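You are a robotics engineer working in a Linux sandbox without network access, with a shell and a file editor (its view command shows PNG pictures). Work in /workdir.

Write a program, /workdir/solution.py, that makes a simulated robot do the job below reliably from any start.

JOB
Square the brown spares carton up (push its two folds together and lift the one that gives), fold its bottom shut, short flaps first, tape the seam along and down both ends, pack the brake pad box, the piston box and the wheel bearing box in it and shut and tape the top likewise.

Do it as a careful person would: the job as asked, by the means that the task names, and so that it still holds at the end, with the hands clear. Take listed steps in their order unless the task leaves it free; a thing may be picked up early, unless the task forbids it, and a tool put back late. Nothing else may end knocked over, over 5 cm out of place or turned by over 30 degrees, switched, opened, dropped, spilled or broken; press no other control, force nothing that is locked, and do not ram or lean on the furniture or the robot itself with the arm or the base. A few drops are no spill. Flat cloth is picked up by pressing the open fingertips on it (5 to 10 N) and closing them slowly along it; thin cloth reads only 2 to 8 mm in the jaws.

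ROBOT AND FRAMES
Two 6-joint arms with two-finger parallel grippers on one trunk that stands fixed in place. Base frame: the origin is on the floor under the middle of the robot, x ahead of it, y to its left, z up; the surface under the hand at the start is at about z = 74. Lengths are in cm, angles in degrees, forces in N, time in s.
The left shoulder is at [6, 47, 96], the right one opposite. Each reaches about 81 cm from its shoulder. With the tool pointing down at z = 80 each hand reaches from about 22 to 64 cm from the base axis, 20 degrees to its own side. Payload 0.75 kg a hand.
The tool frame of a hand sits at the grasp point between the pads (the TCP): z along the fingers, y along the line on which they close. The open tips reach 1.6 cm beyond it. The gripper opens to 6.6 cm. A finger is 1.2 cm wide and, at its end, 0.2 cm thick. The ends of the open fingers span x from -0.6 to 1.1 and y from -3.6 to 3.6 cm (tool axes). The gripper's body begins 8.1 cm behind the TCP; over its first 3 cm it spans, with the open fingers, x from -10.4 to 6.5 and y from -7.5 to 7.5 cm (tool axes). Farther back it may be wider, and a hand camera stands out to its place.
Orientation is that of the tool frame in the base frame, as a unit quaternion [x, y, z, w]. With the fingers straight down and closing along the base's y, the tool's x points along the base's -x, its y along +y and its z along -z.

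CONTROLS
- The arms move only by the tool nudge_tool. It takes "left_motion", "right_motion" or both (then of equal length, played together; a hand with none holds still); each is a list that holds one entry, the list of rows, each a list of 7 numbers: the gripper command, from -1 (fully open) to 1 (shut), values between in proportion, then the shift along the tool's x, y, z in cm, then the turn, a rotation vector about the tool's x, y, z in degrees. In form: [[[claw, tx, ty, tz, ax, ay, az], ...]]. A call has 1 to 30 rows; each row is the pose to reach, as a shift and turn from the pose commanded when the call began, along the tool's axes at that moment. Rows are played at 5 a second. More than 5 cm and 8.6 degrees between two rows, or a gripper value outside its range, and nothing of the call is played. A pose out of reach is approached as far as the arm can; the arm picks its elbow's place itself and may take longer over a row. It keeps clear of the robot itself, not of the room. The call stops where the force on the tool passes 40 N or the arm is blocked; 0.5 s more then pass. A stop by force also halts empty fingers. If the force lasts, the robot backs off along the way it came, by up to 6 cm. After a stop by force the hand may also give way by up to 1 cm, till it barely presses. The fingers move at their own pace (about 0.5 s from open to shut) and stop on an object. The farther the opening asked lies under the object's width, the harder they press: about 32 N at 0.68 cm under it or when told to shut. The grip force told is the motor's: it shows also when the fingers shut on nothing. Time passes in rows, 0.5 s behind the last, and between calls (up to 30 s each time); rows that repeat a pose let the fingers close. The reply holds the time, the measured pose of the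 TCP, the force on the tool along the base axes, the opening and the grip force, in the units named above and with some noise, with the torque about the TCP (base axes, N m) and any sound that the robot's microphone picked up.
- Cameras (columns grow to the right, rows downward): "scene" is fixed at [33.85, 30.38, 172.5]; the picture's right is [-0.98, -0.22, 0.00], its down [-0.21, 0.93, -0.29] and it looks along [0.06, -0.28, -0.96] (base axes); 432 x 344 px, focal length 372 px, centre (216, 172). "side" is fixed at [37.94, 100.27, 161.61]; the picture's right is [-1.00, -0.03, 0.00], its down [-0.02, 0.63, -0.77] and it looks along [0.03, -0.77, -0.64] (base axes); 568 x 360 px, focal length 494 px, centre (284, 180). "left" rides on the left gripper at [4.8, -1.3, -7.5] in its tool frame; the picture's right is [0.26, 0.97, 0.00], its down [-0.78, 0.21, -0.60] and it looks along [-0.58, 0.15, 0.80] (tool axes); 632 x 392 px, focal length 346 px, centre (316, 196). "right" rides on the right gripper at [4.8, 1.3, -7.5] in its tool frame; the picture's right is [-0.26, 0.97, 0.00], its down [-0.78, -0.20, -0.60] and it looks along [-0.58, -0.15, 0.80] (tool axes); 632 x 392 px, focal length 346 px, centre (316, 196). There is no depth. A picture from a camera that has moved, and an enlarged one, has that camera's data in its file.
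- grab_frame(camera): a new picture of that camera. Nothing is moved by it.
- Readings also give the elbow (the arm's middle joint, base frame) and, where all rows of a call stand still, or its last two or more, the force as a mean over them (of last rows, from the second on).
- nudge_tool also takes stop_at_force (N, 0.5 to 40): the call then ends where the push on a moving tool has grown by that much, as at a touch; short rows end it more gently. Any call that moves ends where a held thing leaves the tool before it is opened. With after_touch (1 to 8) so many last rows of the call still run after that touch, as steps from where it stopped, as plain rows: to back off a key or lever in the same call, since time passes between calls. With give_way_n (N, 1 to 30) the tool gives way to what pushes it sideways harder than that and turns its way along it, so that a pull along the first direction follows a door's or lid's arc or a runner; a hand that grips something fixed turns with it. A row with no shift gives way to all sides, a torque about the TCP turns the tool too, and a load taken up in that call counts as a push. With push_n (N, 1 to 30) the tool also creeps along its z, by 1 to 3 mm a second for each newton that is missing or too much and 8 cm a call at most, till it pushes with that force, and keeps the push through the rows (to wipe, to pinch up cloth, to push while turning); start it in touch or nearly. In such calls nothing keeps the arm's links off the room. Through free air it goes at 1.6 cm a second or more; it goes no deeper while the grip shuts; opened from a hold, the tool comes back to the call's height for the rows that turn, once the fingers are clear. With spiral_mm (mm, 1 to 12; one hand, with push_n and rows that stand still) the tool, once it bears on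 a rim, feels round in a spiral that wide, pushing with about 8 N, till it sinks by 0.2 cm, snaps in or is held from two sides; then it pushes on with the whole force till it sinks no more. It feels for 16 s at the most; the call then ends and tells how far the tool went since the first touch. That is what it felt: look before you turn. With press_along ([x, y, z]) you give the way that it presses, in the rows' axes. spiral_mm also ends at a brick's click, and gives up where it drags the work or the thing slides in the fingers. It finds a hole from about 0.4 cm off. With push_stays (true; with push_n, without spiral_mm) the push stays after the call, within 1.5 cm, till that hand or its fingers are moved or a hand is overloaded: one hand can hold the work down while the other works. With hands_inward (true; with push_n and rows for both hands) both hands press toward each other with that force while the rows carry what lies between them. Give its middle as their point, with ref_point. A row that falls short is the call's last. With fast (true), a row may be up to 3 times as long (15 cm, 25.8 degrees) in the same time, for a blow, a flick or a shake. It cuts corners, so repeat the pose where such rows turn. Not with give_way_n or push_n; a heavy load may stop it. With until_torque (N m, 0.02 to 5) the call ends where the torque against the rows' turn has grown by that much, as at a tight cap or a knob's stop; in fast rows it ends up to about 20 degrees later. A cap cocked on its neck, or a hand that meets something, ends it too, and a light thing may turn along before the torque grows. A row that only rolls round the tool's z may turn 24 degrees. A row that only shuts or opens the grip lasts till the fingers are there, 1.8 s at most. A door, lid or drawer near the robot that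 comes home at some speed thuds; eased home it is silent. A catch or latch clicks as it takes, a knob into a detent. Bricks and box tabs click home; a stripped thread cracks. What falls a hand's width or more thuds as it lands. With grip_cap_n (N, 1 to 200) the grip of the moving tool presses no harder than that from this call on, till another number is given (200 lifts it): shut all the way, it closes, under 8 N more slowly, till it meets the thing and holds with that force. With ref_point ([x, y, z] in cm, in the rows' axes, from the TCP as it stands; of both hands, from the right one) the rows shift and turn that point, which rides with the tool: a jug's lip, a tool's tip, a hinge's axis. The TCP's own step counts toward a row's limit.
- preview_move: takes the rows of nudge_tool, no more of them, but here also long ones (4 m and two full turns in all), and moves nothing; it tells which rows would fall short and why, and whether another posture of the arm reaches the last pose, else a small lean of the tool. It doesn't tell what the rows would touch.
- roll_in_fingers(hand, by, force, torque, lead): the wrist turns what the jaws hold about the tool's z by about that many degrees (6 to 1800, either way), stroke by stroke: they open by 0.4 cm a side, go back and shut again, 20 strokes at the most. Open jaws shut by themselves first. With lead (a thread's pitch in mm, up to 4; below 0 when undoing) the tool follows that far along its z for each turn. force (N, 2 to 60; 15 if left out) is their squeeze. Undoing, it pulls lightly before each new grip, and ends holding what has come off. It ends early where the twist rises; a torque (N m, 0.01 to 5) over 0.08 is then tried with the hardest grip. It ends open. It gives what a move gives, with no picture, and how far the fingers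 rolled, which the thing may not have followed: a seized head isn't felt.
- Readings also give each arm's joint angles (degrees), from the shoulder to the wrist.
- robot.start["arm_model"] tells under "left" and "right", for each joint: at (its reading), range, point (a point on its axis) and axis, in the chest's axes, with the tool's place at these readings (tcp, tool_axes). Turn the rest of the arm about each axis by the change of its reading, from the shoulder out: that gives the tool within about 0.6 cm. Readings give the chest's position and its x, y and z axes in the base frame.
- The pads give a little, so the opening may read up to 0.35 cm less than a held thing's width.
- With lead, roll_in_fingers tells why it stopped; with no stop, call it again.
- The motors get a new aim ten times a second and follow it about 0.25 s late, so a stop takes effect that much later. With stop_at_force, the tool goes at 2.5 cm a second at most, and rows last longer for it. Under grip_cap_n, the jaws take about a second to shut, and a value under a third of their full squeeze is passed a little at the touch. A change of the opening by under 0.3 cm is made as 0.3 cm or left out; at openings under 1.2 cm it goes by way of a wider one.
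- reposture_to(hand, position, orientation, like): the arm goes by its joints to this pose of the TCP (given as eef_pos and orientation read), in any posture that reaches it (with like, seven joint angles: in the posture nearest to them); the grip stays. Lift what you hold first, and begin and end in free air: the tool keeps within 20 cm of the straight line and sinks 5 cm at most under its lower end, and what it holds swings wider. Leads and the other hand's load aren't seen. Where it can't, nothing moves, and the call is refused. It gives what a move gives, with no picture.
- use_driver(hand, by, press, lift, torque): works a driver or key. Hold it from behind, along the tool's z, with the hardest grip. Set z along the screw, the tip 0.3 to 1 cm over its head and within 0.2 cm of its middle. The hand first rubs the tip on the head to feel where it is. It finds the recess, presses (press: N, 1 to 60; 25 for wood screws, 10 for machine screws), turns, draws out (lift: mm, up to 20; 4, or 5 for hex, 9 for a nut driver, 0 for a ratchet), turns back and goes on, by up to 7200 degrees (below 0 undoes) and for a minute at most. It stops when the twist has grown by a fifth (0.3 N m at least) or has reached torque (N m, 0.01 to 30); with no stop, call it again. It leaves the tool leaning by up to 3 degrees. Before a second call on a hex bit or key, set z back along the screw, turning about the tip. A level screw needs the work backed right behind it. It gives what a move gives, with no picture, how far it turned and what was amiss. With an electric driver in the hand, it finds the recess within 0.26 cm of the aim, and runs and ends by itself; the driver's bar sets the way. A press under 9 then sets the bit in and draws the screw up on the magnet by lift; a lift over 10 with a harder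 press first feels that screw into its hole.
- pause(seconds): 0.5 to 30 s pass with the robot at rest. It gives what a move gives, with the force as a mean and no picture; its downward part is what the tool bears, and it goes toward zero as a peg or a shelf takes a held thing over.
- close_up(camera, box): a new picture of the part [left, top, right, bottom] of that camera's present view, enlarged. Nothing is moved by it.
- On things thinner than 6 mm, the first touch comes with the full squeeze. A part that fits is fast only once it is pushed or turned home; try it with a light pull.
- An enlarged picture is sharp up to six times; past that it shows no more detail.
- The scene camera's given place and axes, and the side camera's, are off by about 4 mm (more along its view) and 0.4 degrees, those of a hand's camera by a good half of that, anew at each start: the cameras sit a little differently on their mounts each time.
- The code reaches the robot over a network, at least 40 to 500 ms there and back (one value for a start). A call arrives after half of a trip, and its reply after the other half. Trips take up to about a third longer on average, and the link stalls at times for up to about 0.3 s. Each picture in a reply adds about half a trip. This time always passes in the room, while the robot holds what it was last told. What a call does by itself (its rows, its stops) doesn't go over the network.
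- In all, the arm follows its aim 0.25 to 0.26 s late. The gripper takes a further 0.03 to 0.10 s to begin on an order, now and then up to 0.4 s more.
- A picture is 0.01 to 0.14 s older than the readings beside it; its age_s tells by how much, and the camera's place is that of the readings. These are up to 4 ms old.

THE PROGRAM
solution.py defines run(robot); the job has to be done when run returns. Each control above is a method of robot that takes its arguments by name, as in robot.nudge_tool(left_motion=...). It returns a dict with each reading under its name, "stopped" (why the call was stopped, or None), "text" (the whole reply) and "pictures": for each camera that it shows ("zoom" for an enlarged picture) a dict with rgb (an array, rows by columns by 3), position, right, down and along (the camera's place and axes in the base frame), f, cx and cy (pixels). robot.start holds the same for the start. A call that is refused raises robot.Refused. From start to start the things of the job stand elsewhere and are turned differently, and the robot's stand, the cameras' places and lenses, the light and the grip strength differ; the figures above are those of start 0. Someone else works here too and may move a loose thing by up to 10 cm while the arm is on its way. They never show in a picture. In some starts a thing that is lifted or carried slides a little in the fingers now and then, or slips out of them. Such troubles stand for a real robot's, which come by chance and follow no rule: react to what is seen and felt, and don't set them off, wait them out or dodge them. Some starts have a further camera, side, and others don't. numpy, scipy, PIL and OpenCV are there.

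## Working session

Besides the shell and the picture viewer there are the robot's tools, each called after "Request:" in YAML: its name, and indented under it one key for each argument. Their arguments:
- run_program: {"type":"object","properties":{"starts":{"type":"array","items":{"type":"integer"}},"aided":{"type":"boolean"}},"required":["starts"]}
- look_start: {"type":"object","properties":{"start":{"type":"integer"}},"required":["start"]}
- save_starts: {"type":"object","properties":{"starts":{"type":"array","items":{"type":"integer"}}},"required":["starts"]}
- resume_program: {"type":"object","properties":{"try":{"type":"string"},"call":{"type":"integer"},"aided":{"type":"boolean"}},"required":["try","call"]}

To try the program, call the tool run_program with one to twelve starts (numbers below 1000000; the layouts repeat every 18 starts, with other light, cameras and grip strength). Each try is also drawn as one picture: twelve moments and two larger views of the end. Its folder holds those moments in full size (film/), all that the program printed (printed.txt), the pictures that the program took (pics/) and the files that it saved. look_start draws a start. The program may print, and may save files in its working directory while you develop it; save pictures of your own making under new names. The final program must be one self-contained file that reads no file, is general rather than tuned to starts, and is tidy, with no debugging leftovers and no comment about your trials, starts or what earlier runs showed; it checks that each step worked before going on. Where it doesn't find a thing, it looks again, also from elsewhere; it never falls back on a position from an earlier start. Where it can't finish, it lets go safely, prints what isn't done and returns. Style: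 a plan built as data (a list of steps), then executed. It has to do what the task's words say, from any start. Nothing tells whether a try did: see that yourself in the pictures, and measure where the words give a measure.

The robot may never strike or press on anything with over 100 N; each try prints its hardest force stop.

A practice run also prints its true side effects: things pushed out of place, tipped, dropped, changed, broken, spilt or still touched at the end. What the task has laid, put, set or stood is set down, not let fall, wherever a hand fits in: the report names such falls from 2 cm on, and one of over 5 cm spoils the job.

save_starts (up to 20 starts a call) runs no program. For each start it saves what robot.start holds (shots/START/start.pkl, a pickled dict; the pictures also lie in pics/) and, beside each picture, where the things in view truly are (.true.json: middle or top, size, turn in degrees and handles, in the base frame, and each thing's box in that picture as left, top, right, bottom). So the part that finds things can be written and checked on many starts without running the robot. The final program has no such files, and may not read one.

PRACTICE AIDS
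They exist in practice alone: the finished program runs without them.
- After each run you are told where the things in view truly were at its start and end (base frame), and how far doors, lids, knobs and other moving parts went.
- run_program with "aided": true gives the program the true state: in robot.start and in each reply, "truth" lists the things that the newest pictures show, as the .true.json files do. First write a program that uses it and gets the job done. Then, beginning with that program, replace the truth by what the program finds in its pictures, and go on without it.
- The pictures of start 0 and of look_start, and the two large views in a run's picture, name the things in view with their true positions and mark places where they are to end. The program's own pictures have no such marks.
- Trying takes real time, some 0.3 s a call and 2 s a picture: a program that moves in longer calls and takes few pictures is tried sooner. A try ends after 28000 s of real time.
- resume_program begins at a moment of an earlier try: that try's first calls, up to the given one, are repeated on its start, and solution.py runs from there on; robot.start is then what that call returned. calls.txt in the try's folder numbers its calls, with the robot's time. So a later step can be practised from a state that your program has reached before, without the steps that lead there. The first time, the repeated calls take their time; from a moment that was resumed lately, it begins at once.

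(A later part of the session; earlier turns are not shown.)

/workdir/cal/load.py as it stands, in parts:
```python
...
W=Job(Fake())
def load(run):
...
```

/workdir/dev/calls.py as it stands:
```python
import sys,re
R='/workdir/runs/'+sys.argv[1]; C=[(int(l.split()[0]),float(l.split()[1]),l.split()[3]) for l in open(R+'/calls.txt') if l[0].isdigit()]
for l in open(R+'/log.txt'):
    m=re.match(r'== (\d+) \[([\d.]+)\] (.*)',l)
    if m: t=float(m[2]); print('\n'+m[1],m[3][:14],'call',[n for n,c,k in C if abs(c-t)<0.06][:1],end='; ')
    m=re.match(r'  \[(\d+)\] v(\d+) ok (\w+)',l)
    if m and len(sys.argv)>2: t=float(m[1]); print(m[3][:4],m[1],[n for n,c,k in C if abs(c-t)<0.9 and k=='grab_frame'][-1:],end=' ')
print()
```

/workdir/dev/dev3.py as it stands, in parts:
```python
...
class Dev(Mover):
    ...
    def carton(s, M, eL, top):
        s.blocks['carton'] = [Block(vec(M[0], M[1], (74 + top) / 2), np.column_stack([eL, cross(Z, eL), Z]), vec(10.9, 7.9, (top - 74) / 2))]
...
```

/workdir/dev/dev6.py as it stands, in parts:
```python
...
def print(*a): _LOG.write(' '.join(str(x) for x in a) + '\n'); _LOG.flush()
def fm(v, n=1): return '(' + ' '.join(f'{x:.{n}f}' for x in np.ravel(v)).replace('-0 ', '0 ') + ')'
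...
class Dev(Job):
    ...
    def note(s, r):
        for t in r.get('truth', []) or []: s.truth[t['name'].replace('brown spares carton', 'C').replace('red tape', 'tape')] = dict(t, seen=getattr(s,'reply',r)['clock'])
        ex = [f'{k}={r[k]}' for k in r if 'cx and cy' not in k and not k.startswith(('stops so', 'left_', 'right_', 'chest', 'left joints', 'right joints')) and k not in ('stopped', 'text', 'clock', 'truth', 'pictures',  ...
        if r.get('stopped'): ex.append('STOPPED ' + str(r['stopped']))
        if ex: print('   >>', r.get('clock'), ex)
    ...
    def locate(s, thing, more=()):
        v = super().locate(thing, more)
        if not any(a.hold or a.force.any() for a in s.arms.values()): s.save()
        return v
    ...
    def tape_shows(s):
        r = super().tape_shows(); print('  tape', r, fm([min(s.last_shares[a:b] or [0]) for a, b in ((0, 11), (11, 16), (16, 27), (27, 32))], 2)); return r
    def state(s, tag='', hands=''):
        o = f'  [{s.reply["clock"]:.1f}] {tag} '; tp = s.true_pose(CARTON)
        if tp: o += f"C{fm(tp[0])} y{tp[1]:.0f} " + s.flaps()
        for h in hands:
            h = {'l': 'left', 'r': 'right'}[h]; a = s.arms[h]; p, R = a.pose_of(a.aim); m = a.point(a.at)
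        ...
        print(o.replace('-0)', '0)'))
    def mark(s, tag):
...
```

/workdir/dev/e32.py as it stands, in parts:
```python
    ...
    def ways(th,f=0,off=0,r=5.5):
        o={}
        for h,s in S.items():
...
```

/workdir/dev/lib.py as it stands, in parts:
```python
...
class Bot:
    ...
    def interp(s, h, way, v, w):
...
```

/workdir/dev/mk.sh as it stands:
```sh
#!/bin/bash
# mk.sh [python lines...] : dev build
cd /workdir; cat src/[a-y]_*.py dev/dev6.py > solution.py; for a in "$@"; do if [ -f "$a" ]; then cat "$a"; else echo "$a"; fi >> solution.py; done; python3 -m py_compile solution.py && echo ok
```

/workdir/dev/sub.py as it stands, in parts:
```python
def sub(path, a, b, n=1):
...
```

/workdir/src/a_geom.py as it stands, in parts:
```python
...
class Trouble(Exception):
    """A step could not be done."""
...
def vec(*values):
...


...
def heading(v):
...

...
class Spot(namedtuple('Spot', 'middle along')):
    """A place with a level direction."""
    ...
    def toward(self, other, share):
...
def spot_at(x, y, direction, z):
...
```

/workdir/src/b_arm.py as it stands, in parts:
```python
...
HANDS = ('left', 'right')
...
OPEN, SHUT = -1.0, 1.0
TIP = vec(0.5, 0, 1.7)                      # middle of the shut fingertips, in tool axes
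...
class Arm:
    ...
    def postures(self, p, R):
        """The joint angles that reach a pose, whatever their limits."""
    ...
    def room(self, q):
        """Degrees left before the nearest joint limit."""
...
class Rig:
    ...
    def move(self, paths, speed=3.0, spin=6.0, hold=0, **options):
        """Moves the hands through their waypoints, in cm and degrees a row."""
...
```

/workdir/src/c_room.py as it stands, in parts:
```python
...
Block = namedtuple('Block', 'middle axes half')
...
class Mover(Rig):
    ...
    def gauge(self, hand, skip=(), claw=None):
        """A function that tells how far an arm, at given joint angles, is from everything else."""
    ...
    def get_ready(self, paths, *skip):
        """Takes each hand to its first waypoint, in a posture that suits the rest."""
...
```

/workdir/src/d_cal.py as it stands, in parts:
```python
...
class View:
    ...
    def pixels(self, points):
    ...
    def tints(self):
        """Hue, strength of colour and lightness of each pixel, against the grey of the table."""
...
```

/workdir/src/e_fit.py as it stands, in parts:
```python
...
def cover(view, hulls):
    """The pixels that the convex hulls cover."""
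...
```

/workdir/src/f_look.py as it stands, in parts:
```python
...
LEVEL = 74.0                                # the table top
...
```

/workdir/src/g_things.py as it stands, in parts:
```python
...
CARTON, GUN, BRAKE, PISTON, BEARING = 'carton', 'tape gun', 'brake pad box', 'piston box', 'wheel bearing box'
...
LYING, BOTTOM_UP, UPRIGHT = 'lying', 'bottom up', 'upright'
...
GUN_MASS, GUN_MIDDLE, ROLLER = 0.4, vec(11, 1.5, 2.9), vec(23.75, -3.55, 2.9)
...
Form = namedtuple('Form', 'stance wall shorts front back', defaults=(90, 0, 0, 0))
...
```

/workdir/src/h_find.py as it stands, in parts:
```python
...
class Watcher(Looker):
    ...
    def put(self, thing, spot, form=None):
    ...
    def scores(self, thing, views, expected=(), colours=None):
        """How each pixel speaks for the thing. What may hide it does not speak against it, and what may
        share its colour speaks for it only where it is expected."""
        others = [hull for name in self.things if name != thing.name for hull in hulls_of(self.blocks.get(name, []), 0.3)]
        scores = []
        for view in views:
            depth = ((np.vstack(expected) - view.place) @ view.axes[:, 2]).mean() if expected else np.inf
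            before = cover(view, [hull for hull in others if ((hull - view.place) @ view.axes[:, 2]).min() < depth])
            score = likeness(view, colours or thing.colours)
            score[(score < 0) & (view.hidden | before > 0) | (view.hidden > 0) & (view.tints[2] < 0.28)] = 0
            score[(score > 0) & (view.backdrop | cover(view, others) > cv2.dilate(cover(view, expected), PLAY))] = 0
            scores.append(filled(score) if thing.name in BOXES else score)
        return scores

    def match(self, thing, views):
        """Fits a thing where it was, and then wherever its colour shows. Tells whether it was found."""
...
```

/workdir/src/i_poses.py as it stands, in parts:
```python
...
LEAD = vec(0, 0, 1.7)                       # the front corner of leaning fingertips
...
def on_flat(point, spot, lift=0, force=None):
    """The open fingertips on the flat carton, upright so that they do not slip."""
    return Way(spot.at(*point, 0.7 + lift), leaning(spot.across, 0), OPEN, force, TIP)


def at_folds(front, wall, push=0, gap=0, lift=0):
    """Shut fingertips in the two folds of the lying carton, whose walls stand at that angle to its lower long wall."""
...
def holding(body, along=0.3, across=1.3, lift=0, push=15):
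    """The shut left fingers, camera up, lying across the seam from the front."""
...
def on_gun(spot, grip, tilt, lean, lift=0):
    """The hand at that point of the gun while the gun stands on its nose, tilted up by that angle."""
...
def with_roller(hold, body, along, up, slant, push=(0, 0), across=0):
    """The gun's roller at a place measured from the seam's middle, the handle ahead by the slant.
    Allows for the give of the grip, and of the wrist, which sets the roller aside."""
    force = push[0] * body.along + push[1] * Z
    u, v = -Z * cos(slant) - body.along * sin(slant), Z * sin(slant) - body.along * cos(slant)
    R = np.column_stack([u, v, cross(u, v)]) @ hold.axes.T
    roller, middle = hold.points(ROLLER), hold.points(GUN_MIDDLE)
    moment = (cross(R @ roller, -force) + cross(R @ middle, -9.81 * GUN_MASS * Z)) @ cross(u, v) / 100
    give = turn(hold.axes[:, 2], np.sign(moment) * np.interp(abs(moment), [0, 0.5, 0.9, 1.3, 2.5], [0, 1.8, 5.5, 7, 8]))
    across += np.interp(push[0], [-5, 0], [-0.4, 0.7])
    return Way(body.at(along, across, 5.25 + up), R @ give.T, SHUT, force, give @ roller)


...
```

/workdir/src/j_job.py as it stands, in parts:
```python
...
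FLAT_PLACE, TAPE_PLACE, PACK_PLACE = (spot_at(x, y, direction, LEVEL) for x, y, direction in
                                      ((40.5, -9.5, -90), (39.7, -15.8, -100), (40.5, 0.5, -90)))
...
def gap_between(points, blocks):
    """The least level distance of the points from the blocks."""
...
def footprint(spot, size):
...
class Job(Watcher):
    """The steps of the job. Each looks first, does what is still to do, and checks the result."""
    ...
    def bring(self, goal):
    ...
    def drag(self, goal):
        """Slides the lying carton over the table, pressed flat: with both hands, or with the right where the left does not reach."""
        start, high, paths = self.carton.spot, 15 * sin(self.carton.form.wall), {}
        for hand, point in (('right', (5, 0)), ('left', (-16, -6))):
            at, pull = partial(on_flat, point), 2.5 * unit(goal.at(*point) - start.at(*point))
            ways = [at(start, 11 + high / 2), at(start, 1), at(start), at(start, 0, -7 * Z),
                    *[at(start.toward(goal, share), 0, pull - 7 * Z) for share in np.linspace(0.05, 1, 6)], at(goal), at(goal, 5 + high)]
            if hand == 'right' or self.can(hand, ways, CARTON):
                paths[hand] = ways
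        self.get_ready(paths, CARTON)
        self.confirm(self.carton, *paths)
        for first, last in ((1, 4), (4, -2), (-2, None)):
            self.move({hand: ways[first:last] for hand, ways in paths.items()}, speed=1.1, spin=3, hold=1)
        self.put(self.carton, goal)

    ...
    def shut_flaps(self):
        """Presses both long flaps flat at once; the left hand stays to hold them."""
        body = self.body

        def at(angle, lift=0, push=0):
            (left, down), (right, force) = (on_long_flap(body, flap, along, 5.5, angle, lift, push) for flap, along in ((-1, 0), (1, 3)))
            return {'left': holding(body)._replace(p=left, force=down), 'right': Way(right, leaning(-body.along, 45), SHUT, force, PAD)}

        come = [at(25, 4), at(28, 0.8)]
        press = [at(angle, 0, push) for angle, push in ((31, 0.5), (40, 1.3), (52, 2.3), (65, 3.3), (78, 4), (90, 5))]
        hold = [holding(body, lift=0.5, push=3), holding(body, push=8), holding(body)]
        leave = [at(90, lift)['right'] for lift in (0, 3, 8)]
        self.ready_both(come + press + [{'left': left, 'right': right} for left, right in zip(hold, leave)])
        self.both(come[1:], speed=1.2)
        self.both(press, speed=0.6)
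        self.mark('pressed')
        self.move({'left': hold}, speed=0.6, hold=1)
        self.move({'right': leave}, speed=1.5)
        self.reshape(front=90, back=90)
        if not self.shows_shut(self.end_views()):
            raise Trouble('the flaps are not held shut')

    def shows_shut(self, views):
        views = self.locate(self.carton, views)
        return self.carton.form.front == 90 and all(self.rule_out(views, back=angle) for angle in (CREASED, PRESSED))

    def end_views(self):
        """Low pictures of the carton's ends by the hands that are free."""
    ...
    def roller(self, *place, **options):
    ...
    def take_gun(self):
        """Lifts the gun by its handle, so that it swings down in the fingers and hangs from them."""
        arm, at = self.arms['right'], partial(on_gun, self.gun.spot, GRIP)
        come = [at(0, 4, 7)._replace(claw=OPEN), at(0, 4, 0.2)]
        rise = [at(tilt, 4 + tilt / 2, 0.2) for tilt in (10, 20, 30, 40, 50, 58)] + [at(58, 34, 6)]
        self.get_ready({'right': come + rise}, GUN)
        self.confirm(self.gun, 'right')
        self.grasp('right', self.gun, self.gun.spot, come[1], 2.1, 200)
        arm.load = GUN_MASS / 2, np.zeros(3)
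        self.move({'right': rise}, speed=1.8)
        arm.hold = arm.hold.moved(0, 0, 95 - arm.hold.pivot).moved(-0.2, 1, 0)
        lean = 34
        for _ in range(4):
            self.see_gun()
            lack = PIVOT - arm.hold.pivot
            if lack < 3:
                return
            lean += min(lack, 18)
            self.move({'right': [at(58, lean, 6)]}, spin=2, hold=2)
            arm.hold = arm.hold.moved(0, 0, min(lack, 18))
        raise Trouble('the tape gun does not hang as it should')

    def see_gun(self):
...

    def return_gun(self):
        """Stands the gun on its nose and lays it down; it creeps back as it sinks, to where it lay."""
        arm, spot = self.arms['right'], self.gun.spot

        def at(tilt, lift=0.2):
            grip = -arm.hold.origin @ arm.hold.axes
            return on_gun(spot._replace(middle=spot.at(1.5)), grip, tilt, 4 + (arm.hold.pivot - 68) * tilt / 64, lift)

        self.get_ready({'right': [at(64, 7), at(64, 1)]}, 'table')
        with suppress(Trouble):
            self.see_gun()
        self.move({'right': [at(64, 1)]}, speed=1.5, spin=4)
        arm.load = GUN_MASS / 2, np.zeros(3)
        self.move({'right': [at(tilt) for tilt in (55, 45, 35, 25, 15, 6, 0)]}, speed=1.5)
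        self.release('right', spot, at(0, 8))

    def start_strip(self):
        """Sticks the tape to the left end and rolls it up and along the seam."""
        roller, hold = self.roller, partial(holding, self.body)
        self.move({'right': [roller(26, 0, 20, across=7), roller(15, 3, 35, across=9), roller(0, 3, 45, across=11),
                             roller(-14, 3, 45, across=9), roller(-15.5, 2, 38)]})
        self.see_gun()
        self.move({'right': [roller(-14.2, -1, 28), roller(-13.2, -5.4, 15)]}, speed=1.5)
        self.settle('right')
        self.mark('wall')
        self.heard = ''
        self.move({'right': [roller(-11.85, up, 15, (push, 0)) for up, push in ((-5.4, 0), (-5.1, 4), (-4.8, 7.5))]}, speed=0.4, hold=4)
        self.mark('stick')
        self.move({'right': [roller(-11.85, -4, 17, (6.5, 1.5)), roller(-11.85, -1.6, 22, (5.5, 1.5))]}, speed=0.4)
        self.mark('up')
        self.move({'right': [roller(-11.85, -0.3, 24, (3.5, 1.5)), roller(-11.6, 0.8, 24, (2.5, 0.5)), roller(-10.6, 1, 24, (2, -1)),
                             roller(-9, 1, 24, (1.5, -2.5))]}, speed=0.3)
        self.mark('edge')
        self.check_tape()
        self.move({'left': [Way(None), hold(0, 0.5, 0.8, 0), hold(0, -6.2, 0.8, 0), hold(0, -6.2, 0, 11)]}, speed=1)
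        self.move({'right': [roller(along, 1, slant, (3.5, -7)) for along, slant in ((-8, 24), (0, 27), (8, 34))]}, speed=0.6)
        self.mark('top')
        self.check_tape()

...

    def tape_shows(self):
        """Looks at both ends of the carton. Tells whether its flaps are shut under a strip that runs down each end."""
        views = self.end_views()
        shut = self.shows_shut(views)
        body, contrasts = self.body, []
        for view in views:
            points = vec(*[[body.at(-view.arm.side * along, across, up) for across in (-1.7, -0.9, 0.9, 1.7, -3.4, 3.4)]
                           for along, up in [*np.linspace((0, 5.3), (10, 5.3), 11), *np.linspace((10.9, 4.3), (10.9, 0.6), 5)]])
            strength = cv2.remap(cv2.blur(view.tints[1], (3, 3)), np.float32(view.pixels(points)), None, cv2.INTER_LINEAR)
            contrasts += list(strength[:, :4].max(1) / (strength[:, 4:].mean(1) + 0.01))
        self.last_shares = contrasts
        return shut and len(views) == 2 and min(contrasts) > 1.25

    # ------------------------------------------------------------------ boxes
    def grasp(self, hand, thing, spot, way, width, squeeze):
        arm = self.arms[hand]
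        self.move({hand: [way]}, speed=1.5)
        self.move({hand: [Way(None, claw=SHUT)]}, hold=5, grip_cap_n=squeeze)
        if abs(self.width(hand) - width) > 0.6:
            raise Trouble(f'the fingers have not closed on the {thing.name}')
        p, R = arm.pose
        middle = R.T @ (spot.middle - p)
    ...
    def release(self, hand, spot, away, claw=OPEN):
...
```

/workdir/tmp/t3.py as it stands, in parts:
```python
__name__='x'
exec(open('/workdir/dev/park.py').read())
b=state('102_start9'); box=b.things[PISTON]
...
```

```bash
cd /workdir && cat > dev/across.py <<'E'
import re,sys,glob,collections,numpy as np
D=collections.defaultdict(list)
for f in sorted(sum((glob.glob(f'/workdir/runs/{r}*/log.txt') for r in sys.argv[1:]),[])):
    row={}
    for l in open(f):
        m=re.search(r'\] (\w+) roller\((\S+) (\S+) (\S+)\) slant (\S+) C\((\S+) (\S+) (\S+)\)',l)
        if m:
            k=m[1]; st='B' if float(m[8])>83 else 'T'; D[st,k].append(float(m[3]))
for (st,k),v in sorted(D.items(),key=lambda x:x[0][0]):
    if len(v)>2: print(st,k.ljust(7),f'n {len(v)} mean {np.mean(v):.2f} sd {np.std(v):.2f} min {min(v)} max {max(v)}')
E
python3 dev/across.py 115_; python3 - <<'E'
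import sys; sys.path.insert(0,'/workdir/dev')
p='/workdir/dev/dev6.py'; s=open(p).read()
s=s.replace("if r.get('stopped'): ex.append('STOPPED ' + str(r['stopped']))","if r.get('stopped'): ex = [e[:90] for e in ex] + [h[0] + fm(r[h + '_contact_force'], 0) + fm(r[h + '_moment']) + fm(r[h + '_joint angles'], 0) + fm(r[h + '_eef_pos']) for h in HANDS]")
open(p,'w').write(s)
E
cat > tmp/x.py <<'E'
def _drag(self, goal):
    start, high, paths = self.carton.spot, 0, {}
    for hand, point in (('right', (5, 0)), ('left', (-16, -6))):
        at = partial(on_flat, point)
        paths[hand] = [at(start, 11), at(start, 2), at(start, 1), at(start, .5), at(start), at(start, 0, -2 * Z), at(start, 0, -4 * Z), at(start, 0, -7 * Z)]
    self.get_ready(paths, CARTON)
    for k in range(1, 8):
        self.move({h: w[k:k + 1] for h, w in paths.items()}, speed=1.1, hold=2); self.state(str(k), 'lr')
        print('     ', fm(self.reply['right_moment'], 2), fm(self.arms['right'].joints), fm(self.arms['right'].aim), fm(self.arms['right'].offset))
    raise SystemError
Dev.drag = _drag
E
grep -n "^9[0-1]" runs/115_start15/calls.txt; dev/mk.sh "FROM='115_start15'" TRIES=1 tmp/x.py
```

```text
B wall    n 14 mean -0.16 sd 0.58 min -1.1 max 1.2
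B stick   n 14 mean -0.53 sd 0.48 min -1.3 max 0.5
B up      n 14 mean -0.11 sd 0.52 min -1.1 max 1.0
B edge    n 14 mean 0.00 sd 0.38 min -0.5 max 0.8
B top     n 14 mean 0.36 sd 0.52 min -0.6 max 1.3
B off     n 12 mean 0.09 sd 0.42 min -0.7 max 0.9
B over    n 12 mean -0.62 sd 0.50 min -1.4 max 0.3
B down54  n 12 mean -0.55 sd 0.53 min -1.3 max 0.3
B down50  n 12 mean -0.33 sd 0.52 min -1.0 max 0.6
B down44  n 12 mean -0.27 sd 0.55 min -1.0 max 0.7
B down38  n 12 mean -0.35 sd 0.50 min -1.1 max 0.5
T wall    n 4 mean -0.33 sd 0.41 min -1.0 max 0.1
T stick   n 4 mean -0.45 sd 0.29 min -0.8 max -0.0
T up      n 4 mean 0.23 sd 0.33 min -0.3 max 0.6
T edge    n 4 mean 0.22 sd 0.37 min -0.3 max 0.7
T top     n 4 mean 0.78 sd 0.04 min 0.7 max 0.8
T off     n 4 mean 0.50 sd 0.12 min 0.3 max 0.6
T over    n 4 mean 0.05 sd 0.26 min -0.2 max 0.4
T down54  n 4 mean 0.00 sd 0.21 min -0.3 max 0.3
T down50  n 4 mean 0.12 sd 0.11 min -0.0 max 0.3
90:90 182.6 s grab_frame
91:91 185.8 s nudge_tool
ok
```

```bash
cd /workdir && python3 dev/calls.py 115_start15 x | tail -12
```

```text
0 calibrate the  call []; 
1 find the thing call [44]; cart 116 [61] tape 116 [61] brak 116 [61] pist 116 [61] whee 116 [61] 
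2 square the car call [60]; pist 152 [76] brak 182 [90] cart 212 [107] cart 243 [125] 
```

Request:
resume_program:
  try: "115_start15"
  call: 90
  aided: true

```text
start 15: the program ran to its end; ended at 202 s after 11 calls; force stops 0; side effects: spares carton back is still touched; spares carton left bottom is still touched; picture: runs/116_start15/film.png
truly, at the start (base frame, cm): brown spares carton middle [32.6, -14.2, 74.2], turned -94.0 degrees; brake pad box middle [41.7, 5.9, 75.5], turned 36.0 degrees; brown spares carton inside top [28.1, -13.8, 81.8], turned -94.0 degrees; piston box middle [31.5, 15.6, 76.6], turned 107.0 degrees; wheel bearing box middle [55.3, 13.9, 75.4], turned 169.0 degrees; brown spares carton left top flap middle [41.2, -11.7, 74.8], turned to 0.0 degrees (shut 90.0, open 0.0); brown spares carton front top flap middle [41.4, -14.8, 74.2], turned to 0.0 degrees (shut 90.0, open 0.0); brown spares carton left wall middle [32.8, -11.1, 74.8], turned to 2.0 degrees (shut 90.0, open 0.0); brown spares carton back top flap middle [40.4, -29.7, 75.1], turned to 0.0 degrees (shut 90.0, open 0.0); brown spares carton back wall middle [31.5, -29.1, 75.1], turned to 178.0 degrees (shut 90.0, open 0.0); brown spares carton left bottom flap middle [24.3, -10.6, 74.8], turned to 0.0 degrees (shut 90.0, open 0.0); brown spares carton front bottom flap middle [23.7, -13.5, 74.2], turned to 0.0 degrees (shut 90.0, open 0.0); brown spares carton right top flap middle [39.8, -32.7, 74.4], turned to -0.0 degrees (shut 90.0, open 0.0); brown spares carton right wall middle [31.3, -32.1, 74.4], turned to 2.0 degrees (shut 90.0, open 0.0); brown spares carton back bottom flap middle [22.7, -28.5, 75.1], turned to 0.0 degrees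 (shut 90.0, open 0.0); brown spares carton right bottom flap middle [22.8, -31.5, 74.4], turned to -0.0 degrees (shut 90.0, open 0.0)
truly, at the end (base frame, cm): brown spares carton middle [32.6, -14.2, 74.2], turned -94.0 degrees; brake pad box middle [54.3, 23.3, 75.5], turned -1.0 degrees; brown spares carton inside top [28.1, -13.9, 81.8], turned -94.0 degrees; piston box middle [30.0, 15.6, 76.6], turned -1.0 degrees; wheel bearing box middle [55.3, 13.9, 75.4], turned 169.0 degrees; brown spares carton back wall middle [31.6, -29.1, 75.1], turned to 178.0 degrees (shut 90.0, open 0.0); brown spares carton right wall middle [31.4, -32.1, 74.4], turned to 2.0 degrees (shut 90.0, open 0.0); brown spares carton left bottom flap middle [24.3, -10.6, 74.8], turned to 0.3 degrees (shut 90.0, open 0.0); brown spares carton left wall middle [32.8, -11.2, 74.8], turned to 2.0 degrees (shut 90.0, open 0.0); brown spares carton back top flap middle [40.5, -29.7, 75.1], turned to 0.0 degrees (shut 90.0, open 0.0); brown spares carton front bottom flap middle [23.7, -13.6, 74.2], turned to -0.0 degrees (shut 90.0, open 0.0); brown spares carton right top flap middle [39.9, -32.7, 74.4], turned to -0.0 degrees (shut 90.0, open 0.0); brown spares carton back bottom flap middle [22.7, -28.5, 75.1], turned to 0.0 degrees (shut 90.0, open 0.0); brown spares carton right bottom flap middle [22.9, -31.6, 74.4], turned to -0.0 degrees (shut 90.0, open 0.0); brown spares carton left top flap middle [41.3, -11.7, 74.8], turned to 0.0 degrees (shut 90.0, open 0.0); brown spares carton front top flap middle [41.5, -14.7, 74.2], turned to 0.0 degrees (shut 90.0, open 0.0)
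truly, parts that move: brown spares carton left top flap turns from 90 (shut) to 0 (open) degrees: 0 at the start, 0 to 0 on the way, 0 at the end; brown spares carton front top flap turns from 90 (shut) to 0 (open) degrees: 0 at the start, 0 to 0 on the way, 0 at the end; brown spares carton left wall turns from 90 (shut) to 0 (open) degrees: 2 at the start, 2 to 2 on the way, 2 at the end; brown spares carton back top flap turns from 90 (shut) to 0 (open) degrees: 0 at the start, 0 to 0 on the way, 0 at the end; brown spares carton back wall turns from 90 (shut) to 0 (open) degrees: 178 at the start, 178 to 178 on the way, 178 at the end; brown spares carton left bottom flap turns from 90 (shut) to 0 (open) degrees: 0 at the start, 0 to 0.3 on the way, 0.3 at the end; brown spares carton front bottom flap turns from 90 (shut) to 0 (open) degrees: 0 at the start, 0 to 0 on the way, -0 at the end; brown spares carton right top flap turns from 90 (shut) to 0 (open) degrees: -0 at the start, -0 to -0 on the way, -0 at the end
```

```bash
cd /workdir && cut -c1-220 runs/116_start15/log.txt | sed 's/W(2) b(0 0 0 0) t(0 0 0 0)//' | head -18
```

```text
resumed 182.6 182.4
== 2 [182.6] square the carton up
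  [194.5] 1 C(32.0 -21.6 74.7) y-94  |l e(-0.1 0.1 -0.1) F(0 0 2) |r e(-0.0 -0.2 -0.1) F(0 0 2)
      (-0.05 0.10 -0.04) (37.5 19.4 123.6 -0.1 37.2 40.5) (37.7 19.4 123.5 0.0 37.2 40.1) (0.2 -0.2 -0.2 1.2 -1.0 -1.9)
  [195.8] 2 C(32.0 -21.6 74.7) y-94  |l e(-0.1 0.1 -0.2) F(0 -1 2) |r e(-0.1 -0.2 -0.0) F(0 0 2)
      (-0.05 0.11 -0.04) (37.6 21.0 123.7 -0.2 35.5 40.6) (37.7 21.0 123.6 0.0 35.4 40.1) (0.2 -0.2 -0.2 1.2 -1.0 -1.9)
  [197.1] 3 C(32.0 -21.6 74.7) y-94  |l e(-0.1 0.1 -0.1) F(-1 3 3) |r e(0.0 -0.1 0.1) F(1 0 5)
      (-0.13 0.14 -0.05) (37.5 21.6 123.8 -0.2 34.7 40.7) (37.7 21.8 123.6 0.0 34.5 40.1) (0.2 -0.2 -0.2 1.2 -1.0 -1.9)
  [198.4] 4 C(32.0 -21.6 74.7) y-94  |l e(-0.1 0.0 0.3) F(-2 5 10) |r e(0.0 -0.2 0.6) F(-4 -4 21)
      (-0.42 0.24 -0.03) (37.5 21.6 123.8 -0.3 34.6 40.7) (37.7 22.7 123.7 0.0 33.7 40.1) (0.2 -0.2 -0.2 1.2 -1.0 -1.9)
  [199.7] 5 C(32.1 -21.6 74.7) y-94  |l e(-0.0 0.0 0.3) F(-1 4 13) |r e(0.1 -0.2 0.6) F(-4 -4 32)
      (-1.10 0.41 -0.06) (37.5 21.6 123.9 -0.5 34.4 40.9) (37.7 22.7 123.7 0.0 33.7 40.1) (0.2 -0.2 -0.2 1.2 -1.0 -1.9)
  [201.0] 6 C(32.1 -21.6 74.7) y-94  |l e(-0.0 0.0 0.3) F(-2 6 16) |r e(0.1 -0.2 0.6) F(-3 -3 31)
      (-1.13 0.33 -0.05) (37.5 21.6 123.9 -0.5 34.4 40.9) (37.7 22.7 123.7 0.0 33.7 40.1) (0.2 -0.2 -0.2 1.2 -1.0 -1.9)
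  [202.3] 7 C(32.1 -21.6 74.7) y-94  |l e(-0.0 -0.0 0.3) F(-1 3 19) |r e(0.1 -0.2 0.6) F(-3 -3 38)
      (-1.39 0.42 -0.02) (37.4 21.6 123.8 -0.3 34.4 40.5) (37.7 22.7 123.7 0.0 33.7 40.1) (0.2 -0.2 -0.2 1.2 -1.0 -1.9)
CRASH Traceback (most recent call last):
  File "solution.py", line 1868, in run
```

```bash
cd /workdir && cat dev/sub.py && cat > tmp/e.py <<'E'
import sys; sys.path.insert(0,'/workdir/dev')
from sub import sub
sub('h_',"score[(score > 0) & (view.backdrop | cover(view, others) >","score[(score > 0) & (view.hidden | view.backdrop | cover(view, others) >")
sub('i_',"    across += np.interp(push[0], [-5, 0], [-0.4, 0.7])","    across += np.interp(along, [-10, 8], [0.9, 0.2]) + np.interp(push[0], [-5, 0], [-0.4, 0])")
sub('i_',"spot.at(*point, 0.7 + lift)","spot.at(*point, 1 + lift)")
sub('j_',"""            ways = [at(start, 11 + high / 2), at(start, 1), at(start), at(start, 0, -7 * Z),
                    *[at(start.toward(goal, share), 0, pull - 7 * Z) for share in np.linspace(0.05, 1, 6)], at(goal), at(goal, 5 + high)]
""","""            ways = [at(start, 11 + high / 2), at(start, 1), at(start), at(start, 0, -4 * Z), at(start, 0, -8 * Z),
                    *[at(start.toward(goal, share), 0, pull - 8 * Z) for share in np.linspace(0.05, 1, 6)], at(goal), at(goal, 5 + high)]
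""")
sub('j_',"""        for first, last in ((1, 4), (4, -2), (-2, None)):
            self.move({hand: ways[first:last] for hand, ways in paths.items()}, speed=1.1, spin=3, hold=1)
""","""        self.move({hand: ways[1:4] for hand, ways in paths.items()}, speed=1.1, hold=2)
        felt = {hand: (self.arms[hand].point(TIP) - ways[3].p) * Z for hand, ways in paths.items()}
        for part in (slice(4, -2), slice(-2, None)):
            self.move({hand: [way._replace(p=way.p + felt[hand]) for way in ways[part]] for hand, ways in paths.items()},
                      speed=1.1, spin=3, hold=1)
""")
sub('j_',"hold = [holding(body, lift=0.5, push=3), holding(body, push=8), holding(body)]","hold = [holding(body, across=2, lift=0.5, push=3), holding(body, across=2, push=8), holding(body)]")
sub('j_',"""        if not self.shows_shut(self.end_views()):
            raise Trouble('the flaps are not held shut')

    def shows_shut(self, views):
        views = self.locate(self.carton, views)
""","""        if not self.shows_shut(self.locate(self.carton, self.end_views())):
            raise Trouble('the flaps are not held shut')

    def shows_shut(self, views):
""")
s=open('/workdir/src/j_job.py').read()
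a=s.index("    def tape_shows(self):"); b=s.index("    # ------------------------------------------------------------------ boxes")
s=s[:a]+'''    def tape_shows(self):
        """Tells whether the carton's flaps are shut under a strip that runs along the seam and down each end."""
        views = self.locate(self.carton, self.end_views())
        body = self.body

        def contrast(view, along, up):
            """How much stronger the colour is on the strip's track than on the card beside it; glare may wash it out."""
            points = vec([body.at(along, across, up) for across in (-3.4, 3.4, -1.7, -0.9, 0.9, 1.7)])
            strength = cv2.remap(cv2.blur(view.tints[1], (3, 3)), np.float32(view.pixels(points)), None, cv2.INTER_LINEAR)[0]
            faced = up > 5 or (view.place - body.middle) @ body.along / along > 1.5
            return strength[2:].max() / strength[:2].max() if faced and strength[:2].min() > 0.07 else 0

        track = [(along, 5.3) for along in range(-10, 11, 2)] + list(product((-10.9, 10.9), (4.3, 2.5, 0.6)))
        self.last_shares = [max(contrast(view, *point) for view in views) for point in track]
        return self.shows_shut(views) and all(any(contrast(view, *point) > 1.45 for view in views) for point in track)

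'''+s[b:]
a=s.index("    def return_gun(self):"); b=s.index("    def start_strip(self):")
s=s[:a]+'''    def return_gun(self):
        """Stands the gun on its nose and lays it down; it creeps back as it sinks, to where it lay."""
        arm, spot = self.arms['right'], self.gun.spot
        lean = min(arm.hold.pivot - 64, 46)

        def at(share, lift=0.2):
            grip, tilt = -arm.hold.origin @ arm.hold.axes, share * (arm.hold.pivot - lean)
            return on_gun(spot._replace(middle=spot.at(1.5)), grip, tilt, np.interp(tilt, [0, 64], [4, lean]), lift)

        self.get_ready({'right': [at(1, 7), at(1, 1)]}, 'table')
        with suppress(Trouble):
            self.see_gun()
        self.move({'right': [at(1, 1)]}, speed=1.5, spin=4)
        arm.load = GUN_MASS / 2, np.zeros(3)
        self.move({'right': [at(share) for share in np.linspace(0.88, 0, 8)]}, speed=1.5)
        self.release('right', spot, at(0, 8))

'''+s[b:]
open('/workdir/src/j_job.py','w').write(s)
sub('j_',"[at(58, lean, 6)]}, spin=2","[at(58, lean, lean / 2 - 11)]}, spin=2")
p='/workdir/dev/dev6.py'; s=open(p).read()
s=s.replace("((0, 11), (11, 16), (16, 27), (27, 32))","((0, 11), (11, 14), (14, 17))"); open(p,'w').write(s)
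E
python3 tmp/e.py; cat > tmp/v.py <<'E'
exec(open('/workdir/cal/load.py').read())
for st in (1,9,10,12,13,17,14):
    L=load(f'115_start{st}')
    ns=[n for n in L if L[n]['tag']=='end_views' and L[n]['view'].arm.name=='left']
    ns+=[n-1 for n in L if L[n]['tag']=='end_views' and L[n]['view'].arm.name=='right' and n-1 not in ns][:1]
    for n in ns:
        vs=[L[k]['view'] for k in range(n,n+4) if k in L and L[k]['tag'] in('end_views','locate')]
        at(L[n+3]); W.match(W.carton,vs)
        W.locate=lambda *a: vs; W.end_views=lambda: []
        print(st,n,len(vs),W.tape_shows(),fm(W.last_shares,1))
    del L
E
python3 tmp/v.py; cat dev/m4.sh; ls dev
```

```text
def sub(path, a, b, n=1):
    import glob
    path=glob.glob('/workdir/src/'+path+'*.py')[0] if '/' not in path else path
    s=open(path).read(); assert a in s, (path,a); open(path,'w').write(s.replace(a,b) if n==0 else s.replace(a,b,n))
1 64 4 True (2.4 2.3 2.3 2.2 2.2 2.2 2.2 2.3 2.3 2.4 2.4 2.0 1.9 2.0 2.1 2.0 2.0)
1 68 4 True (2.4 2.3 2.3 2.3 2.2 2.2 2.2 2.3 2.4 2.4 2.5 2.0 1.9 2.1 2.1 2.0 2.0)
1 82 4 True (2.4 2.2 2.3 2.2 2.2 2.2 2.2 2.3 2.3 2.4 2.5 2.0 2.0 2.1 2.1 2.0 2.0)
1 86 4 True (2.5 2.3 2.3 2.3 2.2 2.2 2.2 2.3 2.3 2.4 2.4 2.0 1.9 2.0 2.1 2.0 2.0)
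1 101 4 True (2.4 2.4 2.3 2.2 2.2 2.2 2.3 2.3 2.4 2.4 2.4 2.0 2.0 2.1 2.1 2.0 2.0)
1 55 2 False (1.1 0.7 1.0 1.0 1.0 1.1 1.0 1.0 1.0 1.0 1.0 0.0 0.0 0.0 1.0 1.0 1.0)
9 68 4 False (2.5 2.5 2.4 2.3 1.0 1.0 1.0 1.1 1.0 1.0 1.0 2.1 2.2 2.3 1.0 1.0 1.0)
9 84 4 True (2.5 2.5 2.4 2.3 2.3 2.3 2.3 2.4 2.4 2.4 2.6 2.1 2.1 2.2 2.0 2.0 2.1)
9 88 4 True (2.6 2.5 2.4 2.4 2.4 2.3 2.3 2.4 2.5 2.5 2.6 2.1 2.2 2.2 2.0 2.1 2.1)
9 103 4 True (2.7 2.5 2.4 2.4 2.3 2.4 2.3 2.4 2.5 2.5 2.7 2.2 2.1 2.3 2.0 2.0 2.1)
9 60 2 False (1.1 1.1 1.0 2.5 1.0 1.1 1.0 1.0 1.0 1.0 1.0 0.0 0.0 0.0 1.0 1.0 1.0)
10 62 4 True (2.5 2.5 2.4 2.4 2.3 2.3 2.3 2.5 2.4 2.4 2.7 1.9 1.9 2.0 2.4 2.2 2.3)
10 111 4 True (2.6 2.5 2.4 2.4 2.4 2.5 2.5 2.5 2.5 2.4 2.6 2.0 1.9 1.9 2.3 2.3 2.2)
10 54 2 False (1.0 0.8 0.6 0.0 0.0 1.1 1.0 1.0 1.1 1.0 1.0 0.0 0.0 0.0 1.0 1.0 1.0)
12 63 4 True (2.6 2.5 2.6 2.5 2.5 2.5 2.5 2.6 2.8 2.8 2.9 1.9 1.9 2.0 2.2 2.0 2.0)
12 115 4 True (2.6 2.6 2.6 2.7 2.7 2.7 2.7 2.7 2.7 2.6 2.9 2.2 2.2 2.1 2.0 1.8 1.8)
12 55 2 False (0.9 0.8 0.7 2.0 0.0 1.3 1.0 1.0 1.0 1.0 1.1 0.0 0.0 0.0 1.0 1.0 1.0)
13 72 4 True (3.7 2.6 2.6 2.5 2.5 2.4 2.4 2.5 2.5 2.6 2.9 1.9 1.8 1.9 2.2 2.1 2.2)
13 118 4 True (2.8 2.5 2.5 2.6 2.5 2.7 2.6 2.6 2.6 2.5 2.6 2.1 2.0 2.0 2.2 2.2 2.1)
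13 64 2 False (0.9 1.1 0.5 0.0 0.0 1.1 1.0 1.0 1.0 1.0 1.0 0.0 0.0 0.0 1.0 1.0 1.0)
17 74 4 True (2.4 2.3 2.2 2.2 2.2 2.2 2.3 2.4 2.5 2.6 3.6 2.1 2.1 2.2 2.2 2.0 2.0)
17 129 4 True (2.6 2.4 2.2 2.3 2.3 2.3 2.3 2.5 2.5 2.5 4.3 2.2 2.1 2.1 1.9 2.1 2.1)
17 66 2 False (0.9 1.1 0.5 1.3 0.0 1.1 0.9 1.0 1.0 1.0 1.0 0.0 0.0 0.0 1.0 1.0 1.0)
14 72 4 True (3.4 2.5 2.4 2.3 2.4 2.4 2.4 2.5 2.5 2.6 2.8 2.0 1.9 2.0 2.4 2.3 2.3)
14 64 2 False (1.0 1.0 0.6 0.0 1.1 1.2 1.0 1.0 1.0 1.0 1.0 0.0 0.0 0.0 1.0 1.0 1.0)
cd /workdir; python3 dev/m4.py 0 1 2 3 4 5 6 7 8 > tmp/o1.txt 2>&1 & python3 dev/m4.py 9 10 11 12 13 14 15 16 17 > tmp/o2.txt 2>&1; wait; cat tmp/o1.txt tmp/o2.txt | sed 's/ box//; s/     park//; s/ left / /; s/ pad//; s/wheel //' | tr '\n' ' ' | sed 's/\(True\|False\) \([0-9]*\)/\1 \2\n/g' | cut -c1-330
across.py
calls.py
dev2.py
dev3.py
dev4.py
dev5.py
dev6.py
e01.py
e02.py
e03.py
e04.py
e05.py
e06.py
e07.py
e08.py
e09.py
e10.py
e11.py
e12.py
e13.py
e14.py
e15.py
e16.py
e17.py
e18.py
e19.py
e20.py
e21.py
e22.py
e23.py
e24.py
e25.py
e26.py
e27.py
e28.py
e29.py
e30.py
e31.py
e32.py
e33.py
e34.py
e35.py
e36.py
e37.py
e38.py
e39.py
e40.py
e41.py
e42.py
e43.py
e44.py
e45.py
e46.py
e47.py
e48.py
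e49.py
e50.py
e51.py
e52.py
e53.py
e54.py
gun.py
last.sh
lib.py
m1.py
m2.py
m3.py
m3b.py
m4.py
m4.sh
m5.py
mk.sh
mock.py
mock2.py
mock3.py
off.py
off2.py
packsearch.py
packsearch2.py
park.py
peek.py
rect.py
run.py
sheet.py
stand.py
sub.py
sum.py
swept.py
tables.py
x1.py
x2.py
x3.py
x4.py
```

```bash
cd /workdir && cat > tmp/v.py <<'E'
exec(open('/workdir/cal/load.py').read())
L=load('115_start0'); at(L[28]); print(W.gun.spot.middle, heading(W.gun.spot.along))
W.arms['left'].aim=W.arms['left'].joints
for gx in (30,32,35,38,41,44):
  W.put(W.gun,spot_at(gx,-43.5,0,LEVEL)); o=[]
  for y in (-10.8,-9.5,-8,-6.5,-5,-3.5):
    spot=spot_at(40.5,y,-90,LEVEL); W.put(W.carton,spot,Form(LYING,2))
    front=Spot(spot.at(-7.5),spot.along)
    ways=[at_folds(front,2,0,g,l)['right'] for g,l in ((2,4),(1.3,.5),(.4,0))]+[at_folds(front,a)['right'] for a in range(8,89,10)]
    a=W.arms['right']; cl=W.gauge('right',(CARTON,'table',*HANDS),SHUT)
    r=[]
    for k in (0,1):
        qs=[a.postures(w.p-w.R@w.at,w.R)[k] for w in ways]; r.append((round(min(map(a.room,qs))),round(float(min(map(cl,qs))),1)))
    o.append(max(r))
  print(gx,o)
E
python3 tmp/v.py; python3 - <<'E'
import json,glob
for k in range(18):
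    for f in glob.glob(f'/workdir/shots/{k}/pics/*.true.json'):
        g=[t for t in json.load(open(f)) if 'gun' in t.get('name','')] if isinstance(json.load(open(f)),list) else []
        if g: print(k,g[0]['handles'][0][:2],end='; '); break
E
```

```text
[ 34.93 -44.85  74.  ] -0.4093193843550053
30 [(40, -0.8), (40, -0.8), (40, -0.8), (39, -0.2), (39, 0.7), (38, 2.0)]
32 [(40, -0.8), (40, -0.8), (40, -0.8), (39, -0.2), (39, 0.7), (38, 2.0)]
35 [(40, -0.4), (40, -0.4), (40, -0.4), (39, 0.1), (39, 0.9), (38, 2.1)]
38 [(40, 1.8), (40, 2.3), (40, 2.3), (39, 2.5), (39, 2.9), (38, 3.7)]
41 [(40, 2.1), (40, 3.1), (40, 3.8), (39, 4.7), (39, 5.6), (38, 6.2)]
44 [(40, 2.1), (40, 3.2), (40, 4.6), (39, 6.0), (39, 7.3), (38, 8.3)]
```

```bash
cd /workdir && cat > tmp/v.py <<'E'
exec(open('/workdir/cal/load.py').read())
L=load('115_start0'); v=at(L[28]); W.arms['right']=[L[n]['view'].arm for n in L if L[n]['view'].arm.name=='right'][-1]
for name in [n for n in W.blocks if n!=CARTON]:
    spot=spot_at(40.7,-9.6,-89.5,LEVEL)
    front=Spot(spot.at(-7.5),spot.along)
    ways=[at_folds(front,2,0,g,l)['right'] for g,l in ((2,4),(1.3,.5),(.6,.1),(.4,0))]+[at_folds(front,a)['right'] for a in range(8,89,10)]
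    a=W.arms['right']; cl=W.gauge('right',(*[n for n in W.blocks if n!=name],*HANDS),SHUT)
    print(name,fm([cl(a.postures(w.p-w.R@w.at,w.R)[0]) for w in ways]), fm([a.room(a.postures(ways[0].p-ways[0].R@LEAD,ways[0].R)[k]) for k in (0,1)]))
print([ (b.middle,b.half) for b in W.blocks[GUN]])
E
python3 tmp/v.py; grep -h "tape g " runs/115_start*/log.txt | grep " ok " | cut -c1-70 | awk '{print $6,$7,$8}' | sort | tr '\n' ' '; sed -n 1,12p runs/115_start0/log.txt | cut -c1-150
```

```text
table (4.1 0.6 0.2 0.1 1.5 3.9 6.3 8.5 10.4 12.0 13.3 14.2 14.6) (47.0 38.9)
platform (14.4 14.0 14.0 14.0 14.0 14.4 15.0 15.9 16.8 17.7 18.4 19.0 19.2) (47.0 38.9)
leaflet (10.2 8.5 8.3 8.3 9.0 10.3 11.8 13.3 14.8 16.1 17.4 18.6 19.5) (47.0 38.9)
tape gun (3.3 -0.2 -0.6 -0.6 0.7 3.2 5.7 8.2 10.7 13.0 15.3 17.5 19.5) (47.0 38.9)
piston box (44.4 42.7 42.0 41.8 41.6 41.8 41.8 41.4 40.2 38.5 36.6 34.5 32.4) (47.0 38.9)
wheel bearing box (56.0 54.5 53.7 53.5 53.3 53.5 53.3 52.8 51.8 50.1 48.1 46.0 43.7) (47.0 38.9)
brake pad box (55.0 53.4 52.6 52.4 52.2 52.4 52.2 51.7 50.7 48.9 46.9 44.7 42.4) (47.0 38.9)
[(array([ 35.43, -44.85,  76.9 ]), array([6.5, 1. , 1.6])), (array([ 41.18, -44.89,  75.15]), array([0.75, 1.  , 0.85])), (array([ 47.95, -41.99,  76.9 ]), array([5. , 5. , 2.4])), (array([ 54.74, -43.89,  76.9 ]), array([3.2, 5.3, 2.4]))]
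(34.6 -55.0 -0.5) (34.6 -65.8 -0.3) (34.7 -65.2 -0.2) (34.7 -65.5 -1.1) (34.8 -55.2 -0.2) (34.9 -44.8 -0.4) (34.9 -55.2 -0.3) (35.0 -54.7 -0.7) (35.1 -54.8 -0.4) (35.2 -54.8 -0.6) (35.3 -50.2 -0.7) (35.6 -54.8 0.5) (39.7 -65.0 -0.3) (39.8 -65.0 -0.3) (40.2 -65.1 -0.2) (40.3 -65.0 1.1) (40.7 -44.9 0.4) (40.8 -44.9 1.1) (41.0 -65.4 0.1) (41.2 -44.9 1.3) (44.4 -60.4 -1.0) (44.4 -60.7 -1.5) (44.5 -60.4 -1.3) (45.2 -44.9 0.5) (45.6 -44.9 0.2) == 0 [0.0] calibrate the arms
== 1 [96.4] find the things
  [129] v19 ok carton (2 0 0 0) (43.6 -13.9 -94.6) err(-0.43 0.35 0.36) mis 0.004 firm 2396 next (7 0 0 0) -2896 W(2) b(0 0 0 0) t(0 nan 0 0)
  [129] v19 ok tape g  (34.9 -44.8 -0.4) err(-0.07 0.35 -0.41) mis 0.046 firm 883
  [129] v19 ok brake   (34.9 31.1 113.5) err(-0.84 0.31 -0.46) mis 0.000 firm 218
  [129] v19 ok piston  (56.2 18.3 81.0) err(-0.64 0.43 0.97) mis 0.004 firm 168
  [129] v19 ok wheel   (49.1 30.5 161.0) err(-0.69 0.42 0.97) mis 0.005 firm 195
== 2 [129.4] square the carton up
  [141] v20 confirm brake  8/22109 err(-0.84 0.31 -0.46)
  [151] v21 hold brake  (-0.1 0.3 -0.1 -0.3) mis 0.021 w 4.91 err(-0.0 0.8 0.3)
  [166] v22 ok brake   (33.6 31.8 60.6) err(-0.86 0.40 0.58) mis 0.000 firm 69
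  [176] v24 confirm carton 92/146263 err(-0.43 0.35 0.36)
```

```bash
cd /workdir && grep -n "FLAT_PLACE\|WORK_PLACE" src/*.py dev/m4.py dev/m5.py dev/park.py | cut -c1-140; cat > tmp/e.py <<'E'
import sys; sys.path.insert(0,'/workdir/dev')
from sub import sub
sub('j_',"""FLAT_PLACE, TAPE_PLACE, PACK_PLACE = (spot_at(x, y, direction, LEVEL) for x, y, direction in
                                      ((40.5, -9.5, -90), (39.7, -15.8, -100), (40.5, 0.5, -90)))
WORK_PLACE = [Block(vec(41, -12, LEVEL), np.eye(3), vec(14, 23.5, 9)), Block(vec(41, 19, LEVEL), np.eye(3), vec(5.5, 8, 9))]
""","""# Where the carton is worked on, chosen for the reach of both arms, and the room that it needs there.
TAPE_PLACE, PACK_PLACE = spot_at(39.7, -15.8, -100, LEVEL), spot_at(40.5, 0.5, -90, LEVEL)
WORK_PLACE = Block(vec(41, -12, LEVEL), np.eye(3), vec(14, 23.5, 9))
""")
sub('j_',"""    # ------------------------------------------------------------------ moving the carton
""","""    @property
    def flat_place(self):
        \"\"\"Where the carton is opened: far enough from the gun to leave the right hand room.\"\"\"
        return spot_at(40.5, max(-9.5, self.gun.spot.middle[1] + 39.5), -90, LEVEL)

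    # ------------------------------------------------------------------ moving the carton
""")
sub('j_',"self.bring(FLAT_PLACE)","self.bring(self.flat_place)")
sub('j_',"toward(FLAT_PLACE, share)","toward(self.flat_place, share)")
sub('j_',"""        return gap_between(footprint(spot, size), WORK_PLACE + track) < 0.5 + more""","""        left_hand = Block(self.flat_place.at(-26.5, 0.5), np.eye(3), vec(5.5, 10, 9))
        return gap_between(footprint(spot, size), [WORK_PLACE, left_hand, *track]) < 0.5 + more""")
E
python3 tmp/e.py; cat dev/m4.py | head -60
```

```text
src/j_job.py:3:FLAT_PLACE, TAPE_PLACE, PACK_PLACE = (spot_at(x, y, direction, LEVEL) for x, y, direction in
src/j_job.py:5:WORK_PLACE = [Block(vec(41, -12, LEVEL), np.eye(3), vec(14, 23.5, 9)), Block(vec(41, 19, LEVEL), np.eye(3), vec(5.5, 8, 9))]
src/j_job.py:98:        self.bring(FLAT_PLACE)
src/j_job.py:419:                 for block in blocks_round(self.carton.spot.toward(FLAT_PLACE, share), [np.vstack(self.carton.shape)])]
src/j_job.py:420:        return gap_between(footprint(spot, size), WORK_PLACE + track) < 0.5 + more
dev/m5.py:37:        b=fresh(Form(LYING,2),off(FLAT_PLACE,*o)); b.clear_work_place=lambda:0
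dev/park.py:18:    draw(WORK_PLACE,(255,0,0))
# offline: whole plan on the 18 layouts from truth (generic leaflet)
exec(open('/workdir/dev/mock3.py').read())
for k in map(int,sys.argv[1:]):
    T={}
    for f in glob.glob(f'/workdir/shots/{k}/pics/*.true.json'):
        j=json.load(open(f)); j=j if isinstance(j,list) else j.get('things',j)
        for t in j: T[t['name']]=t
    b=Mock(Fake(k)); b.quiet=True; del b.blocks['unknown']; b.blocks['leaflet']=[Block(vec(72,-11.6,87.3),turn(Y,28),vec(0.4,21,15))]
    c=T.get('brown spares carton'); sp=spot_at(*c['centre'][:2],c['yaw'],74) if c else spot_at(36,-10,-90,74)
    b.put(b.carton,Spot(sp.at(7.5),sp.along)); b.put(b.gun,spot_at(*{6:(35,-65.2),8:(30,-55.2),14:(30,-55.2)}.get(k,(35,-45.2)),0,74))
    for n in BOXES: b.put(b.things[n],spot_at(*T[n]['centre'][:2],T[n]['yaw'],74))
    for t in b.things.values(): t.fresh=True
    b.bare[18:,:110]=True; t=time.time(); print(k); ok=play(b); print('  ',ok,round(time.time()-t))
```

```bash
cd /workdir && time bash dev/m4.sh | cut -c1-200
```

```text
0  brake (36 31) -> (60 30) -90  bearing (50 30) -> (52 30) -90    True 6
 1  brake (34 24) -> (52 26) -90  piston (46 15) -> (62 28) 0    True 6
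 2  piston (36 22) -> (62 16) -60  brake (52 9) -> (64 34) 0    True 9
 3  brake (31 6) -> (52 28) -90  bearing (52 5) -> (62 18) -60  piston (52 17) -> (52 18) -60    True 7
 4  piston (51 13) -> (52 18) -90  brake (35 12) -> (52 30) -60  bearing (62 8) -> (56 8) -90    True 6
 5  piston (42 27) -> (52 28) 0  bearing (55 10) -> (58 14) -30  brake (32 8) -> (62 24) -90    True 8
 6  brake (33 3) -> (52 18) -90  piston (45 1) -> (62 16) 0  bearing (55 -2) -> (60 26) -30    True 11
 7  piston (56 10) -> (54 30) 30  brake (38 9) -> (38 36) 0    True 12
 8  piston (35 24) -> (36 32) 0  bearing (37 10) -> (52 18) -60  brake (58 7) -> (62 18) -60    True 6
 9  bearing (44 7) -> (52 18) -90  brake (30 6) -> (60 18) -90  piston right (57 -0) -> (44 8) 30  piston (44 8) -> (52 28) 0    True 15
 10  brake (47 5) -> (56 16) -30  piston (34 -2) -> (52 28) 0  bearing right (60 -8) -> (56 -8) 90    True 8
 11  bearing (42 27) -> (52 28) 0  piston (50 12) -> (52 18) -90  brake (33 8) -> (62 20) -60    True 8
 12  piston (37 26) -> (52 26) 0  brake (41 14) -> (60 16) 0    True 6
 13  piston (40 18) -> (52 18) -90  brake (38 1) -> (62 20) -60  bearing (50 1) -> (52 28) 0    True 10
 14  brake (54 16) -> (54 18) -30  piston (35 5) -> (36 32) 0  bearing (52 4) -> (64 20) -60    True 8
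 15  piston (32 16) -> (52 24) 0  bearing (55 14) -> (58 14) -30  brake (42 6) -> (64 20) -30    True 9
 16  piston (51 29) -> (52 28) 0  bearing (32 26) -> (54 18) -30  brake (48 10) -> (64 20) -60    True 7
 17  piston (33 24) -> (52 24) 0  bearing (46 8) -> (58 14) -30  brake (30 4) -> (64 20) -30    True 10
 
real	1m22.074s
user	2m25.670s
sys	0m1.054s
```

```bash
cd /workdir && python3 dev/calls.py 115_start11 x | tail -1; python3 dev/calls.py 115_start16 x | tail -1; cat > tmp/x.py <<'E'
def _move(self, paths, *a, **k):
    if sys._getframe(1).f_code.co_name == 'start_strip' and k.get('speed') == 0.6:
        for along, slant in ((-8, 24), (-6, 25), (-3, 26), (2, 29), (8, 34)):
            Job.move(self, {'right': [self.roller(along, 1, slant, (3.5, -7))]}, speed=0.6); self.mark(f'run{along + 10}')
    else: Job.move(self, paths, *a, **k)
Dev.move = _move
E
dev/mk.sh "FROM='115_'" TRIES=1 UNTIL=6 tmp/x.py
```

```text
5 tape its botto call [221]; cart 501 [240] cart 531 [259] cart 615 [297] 
5 tape its botto call [217]; cart 501 [238] cart 531 [257] 
ok
```

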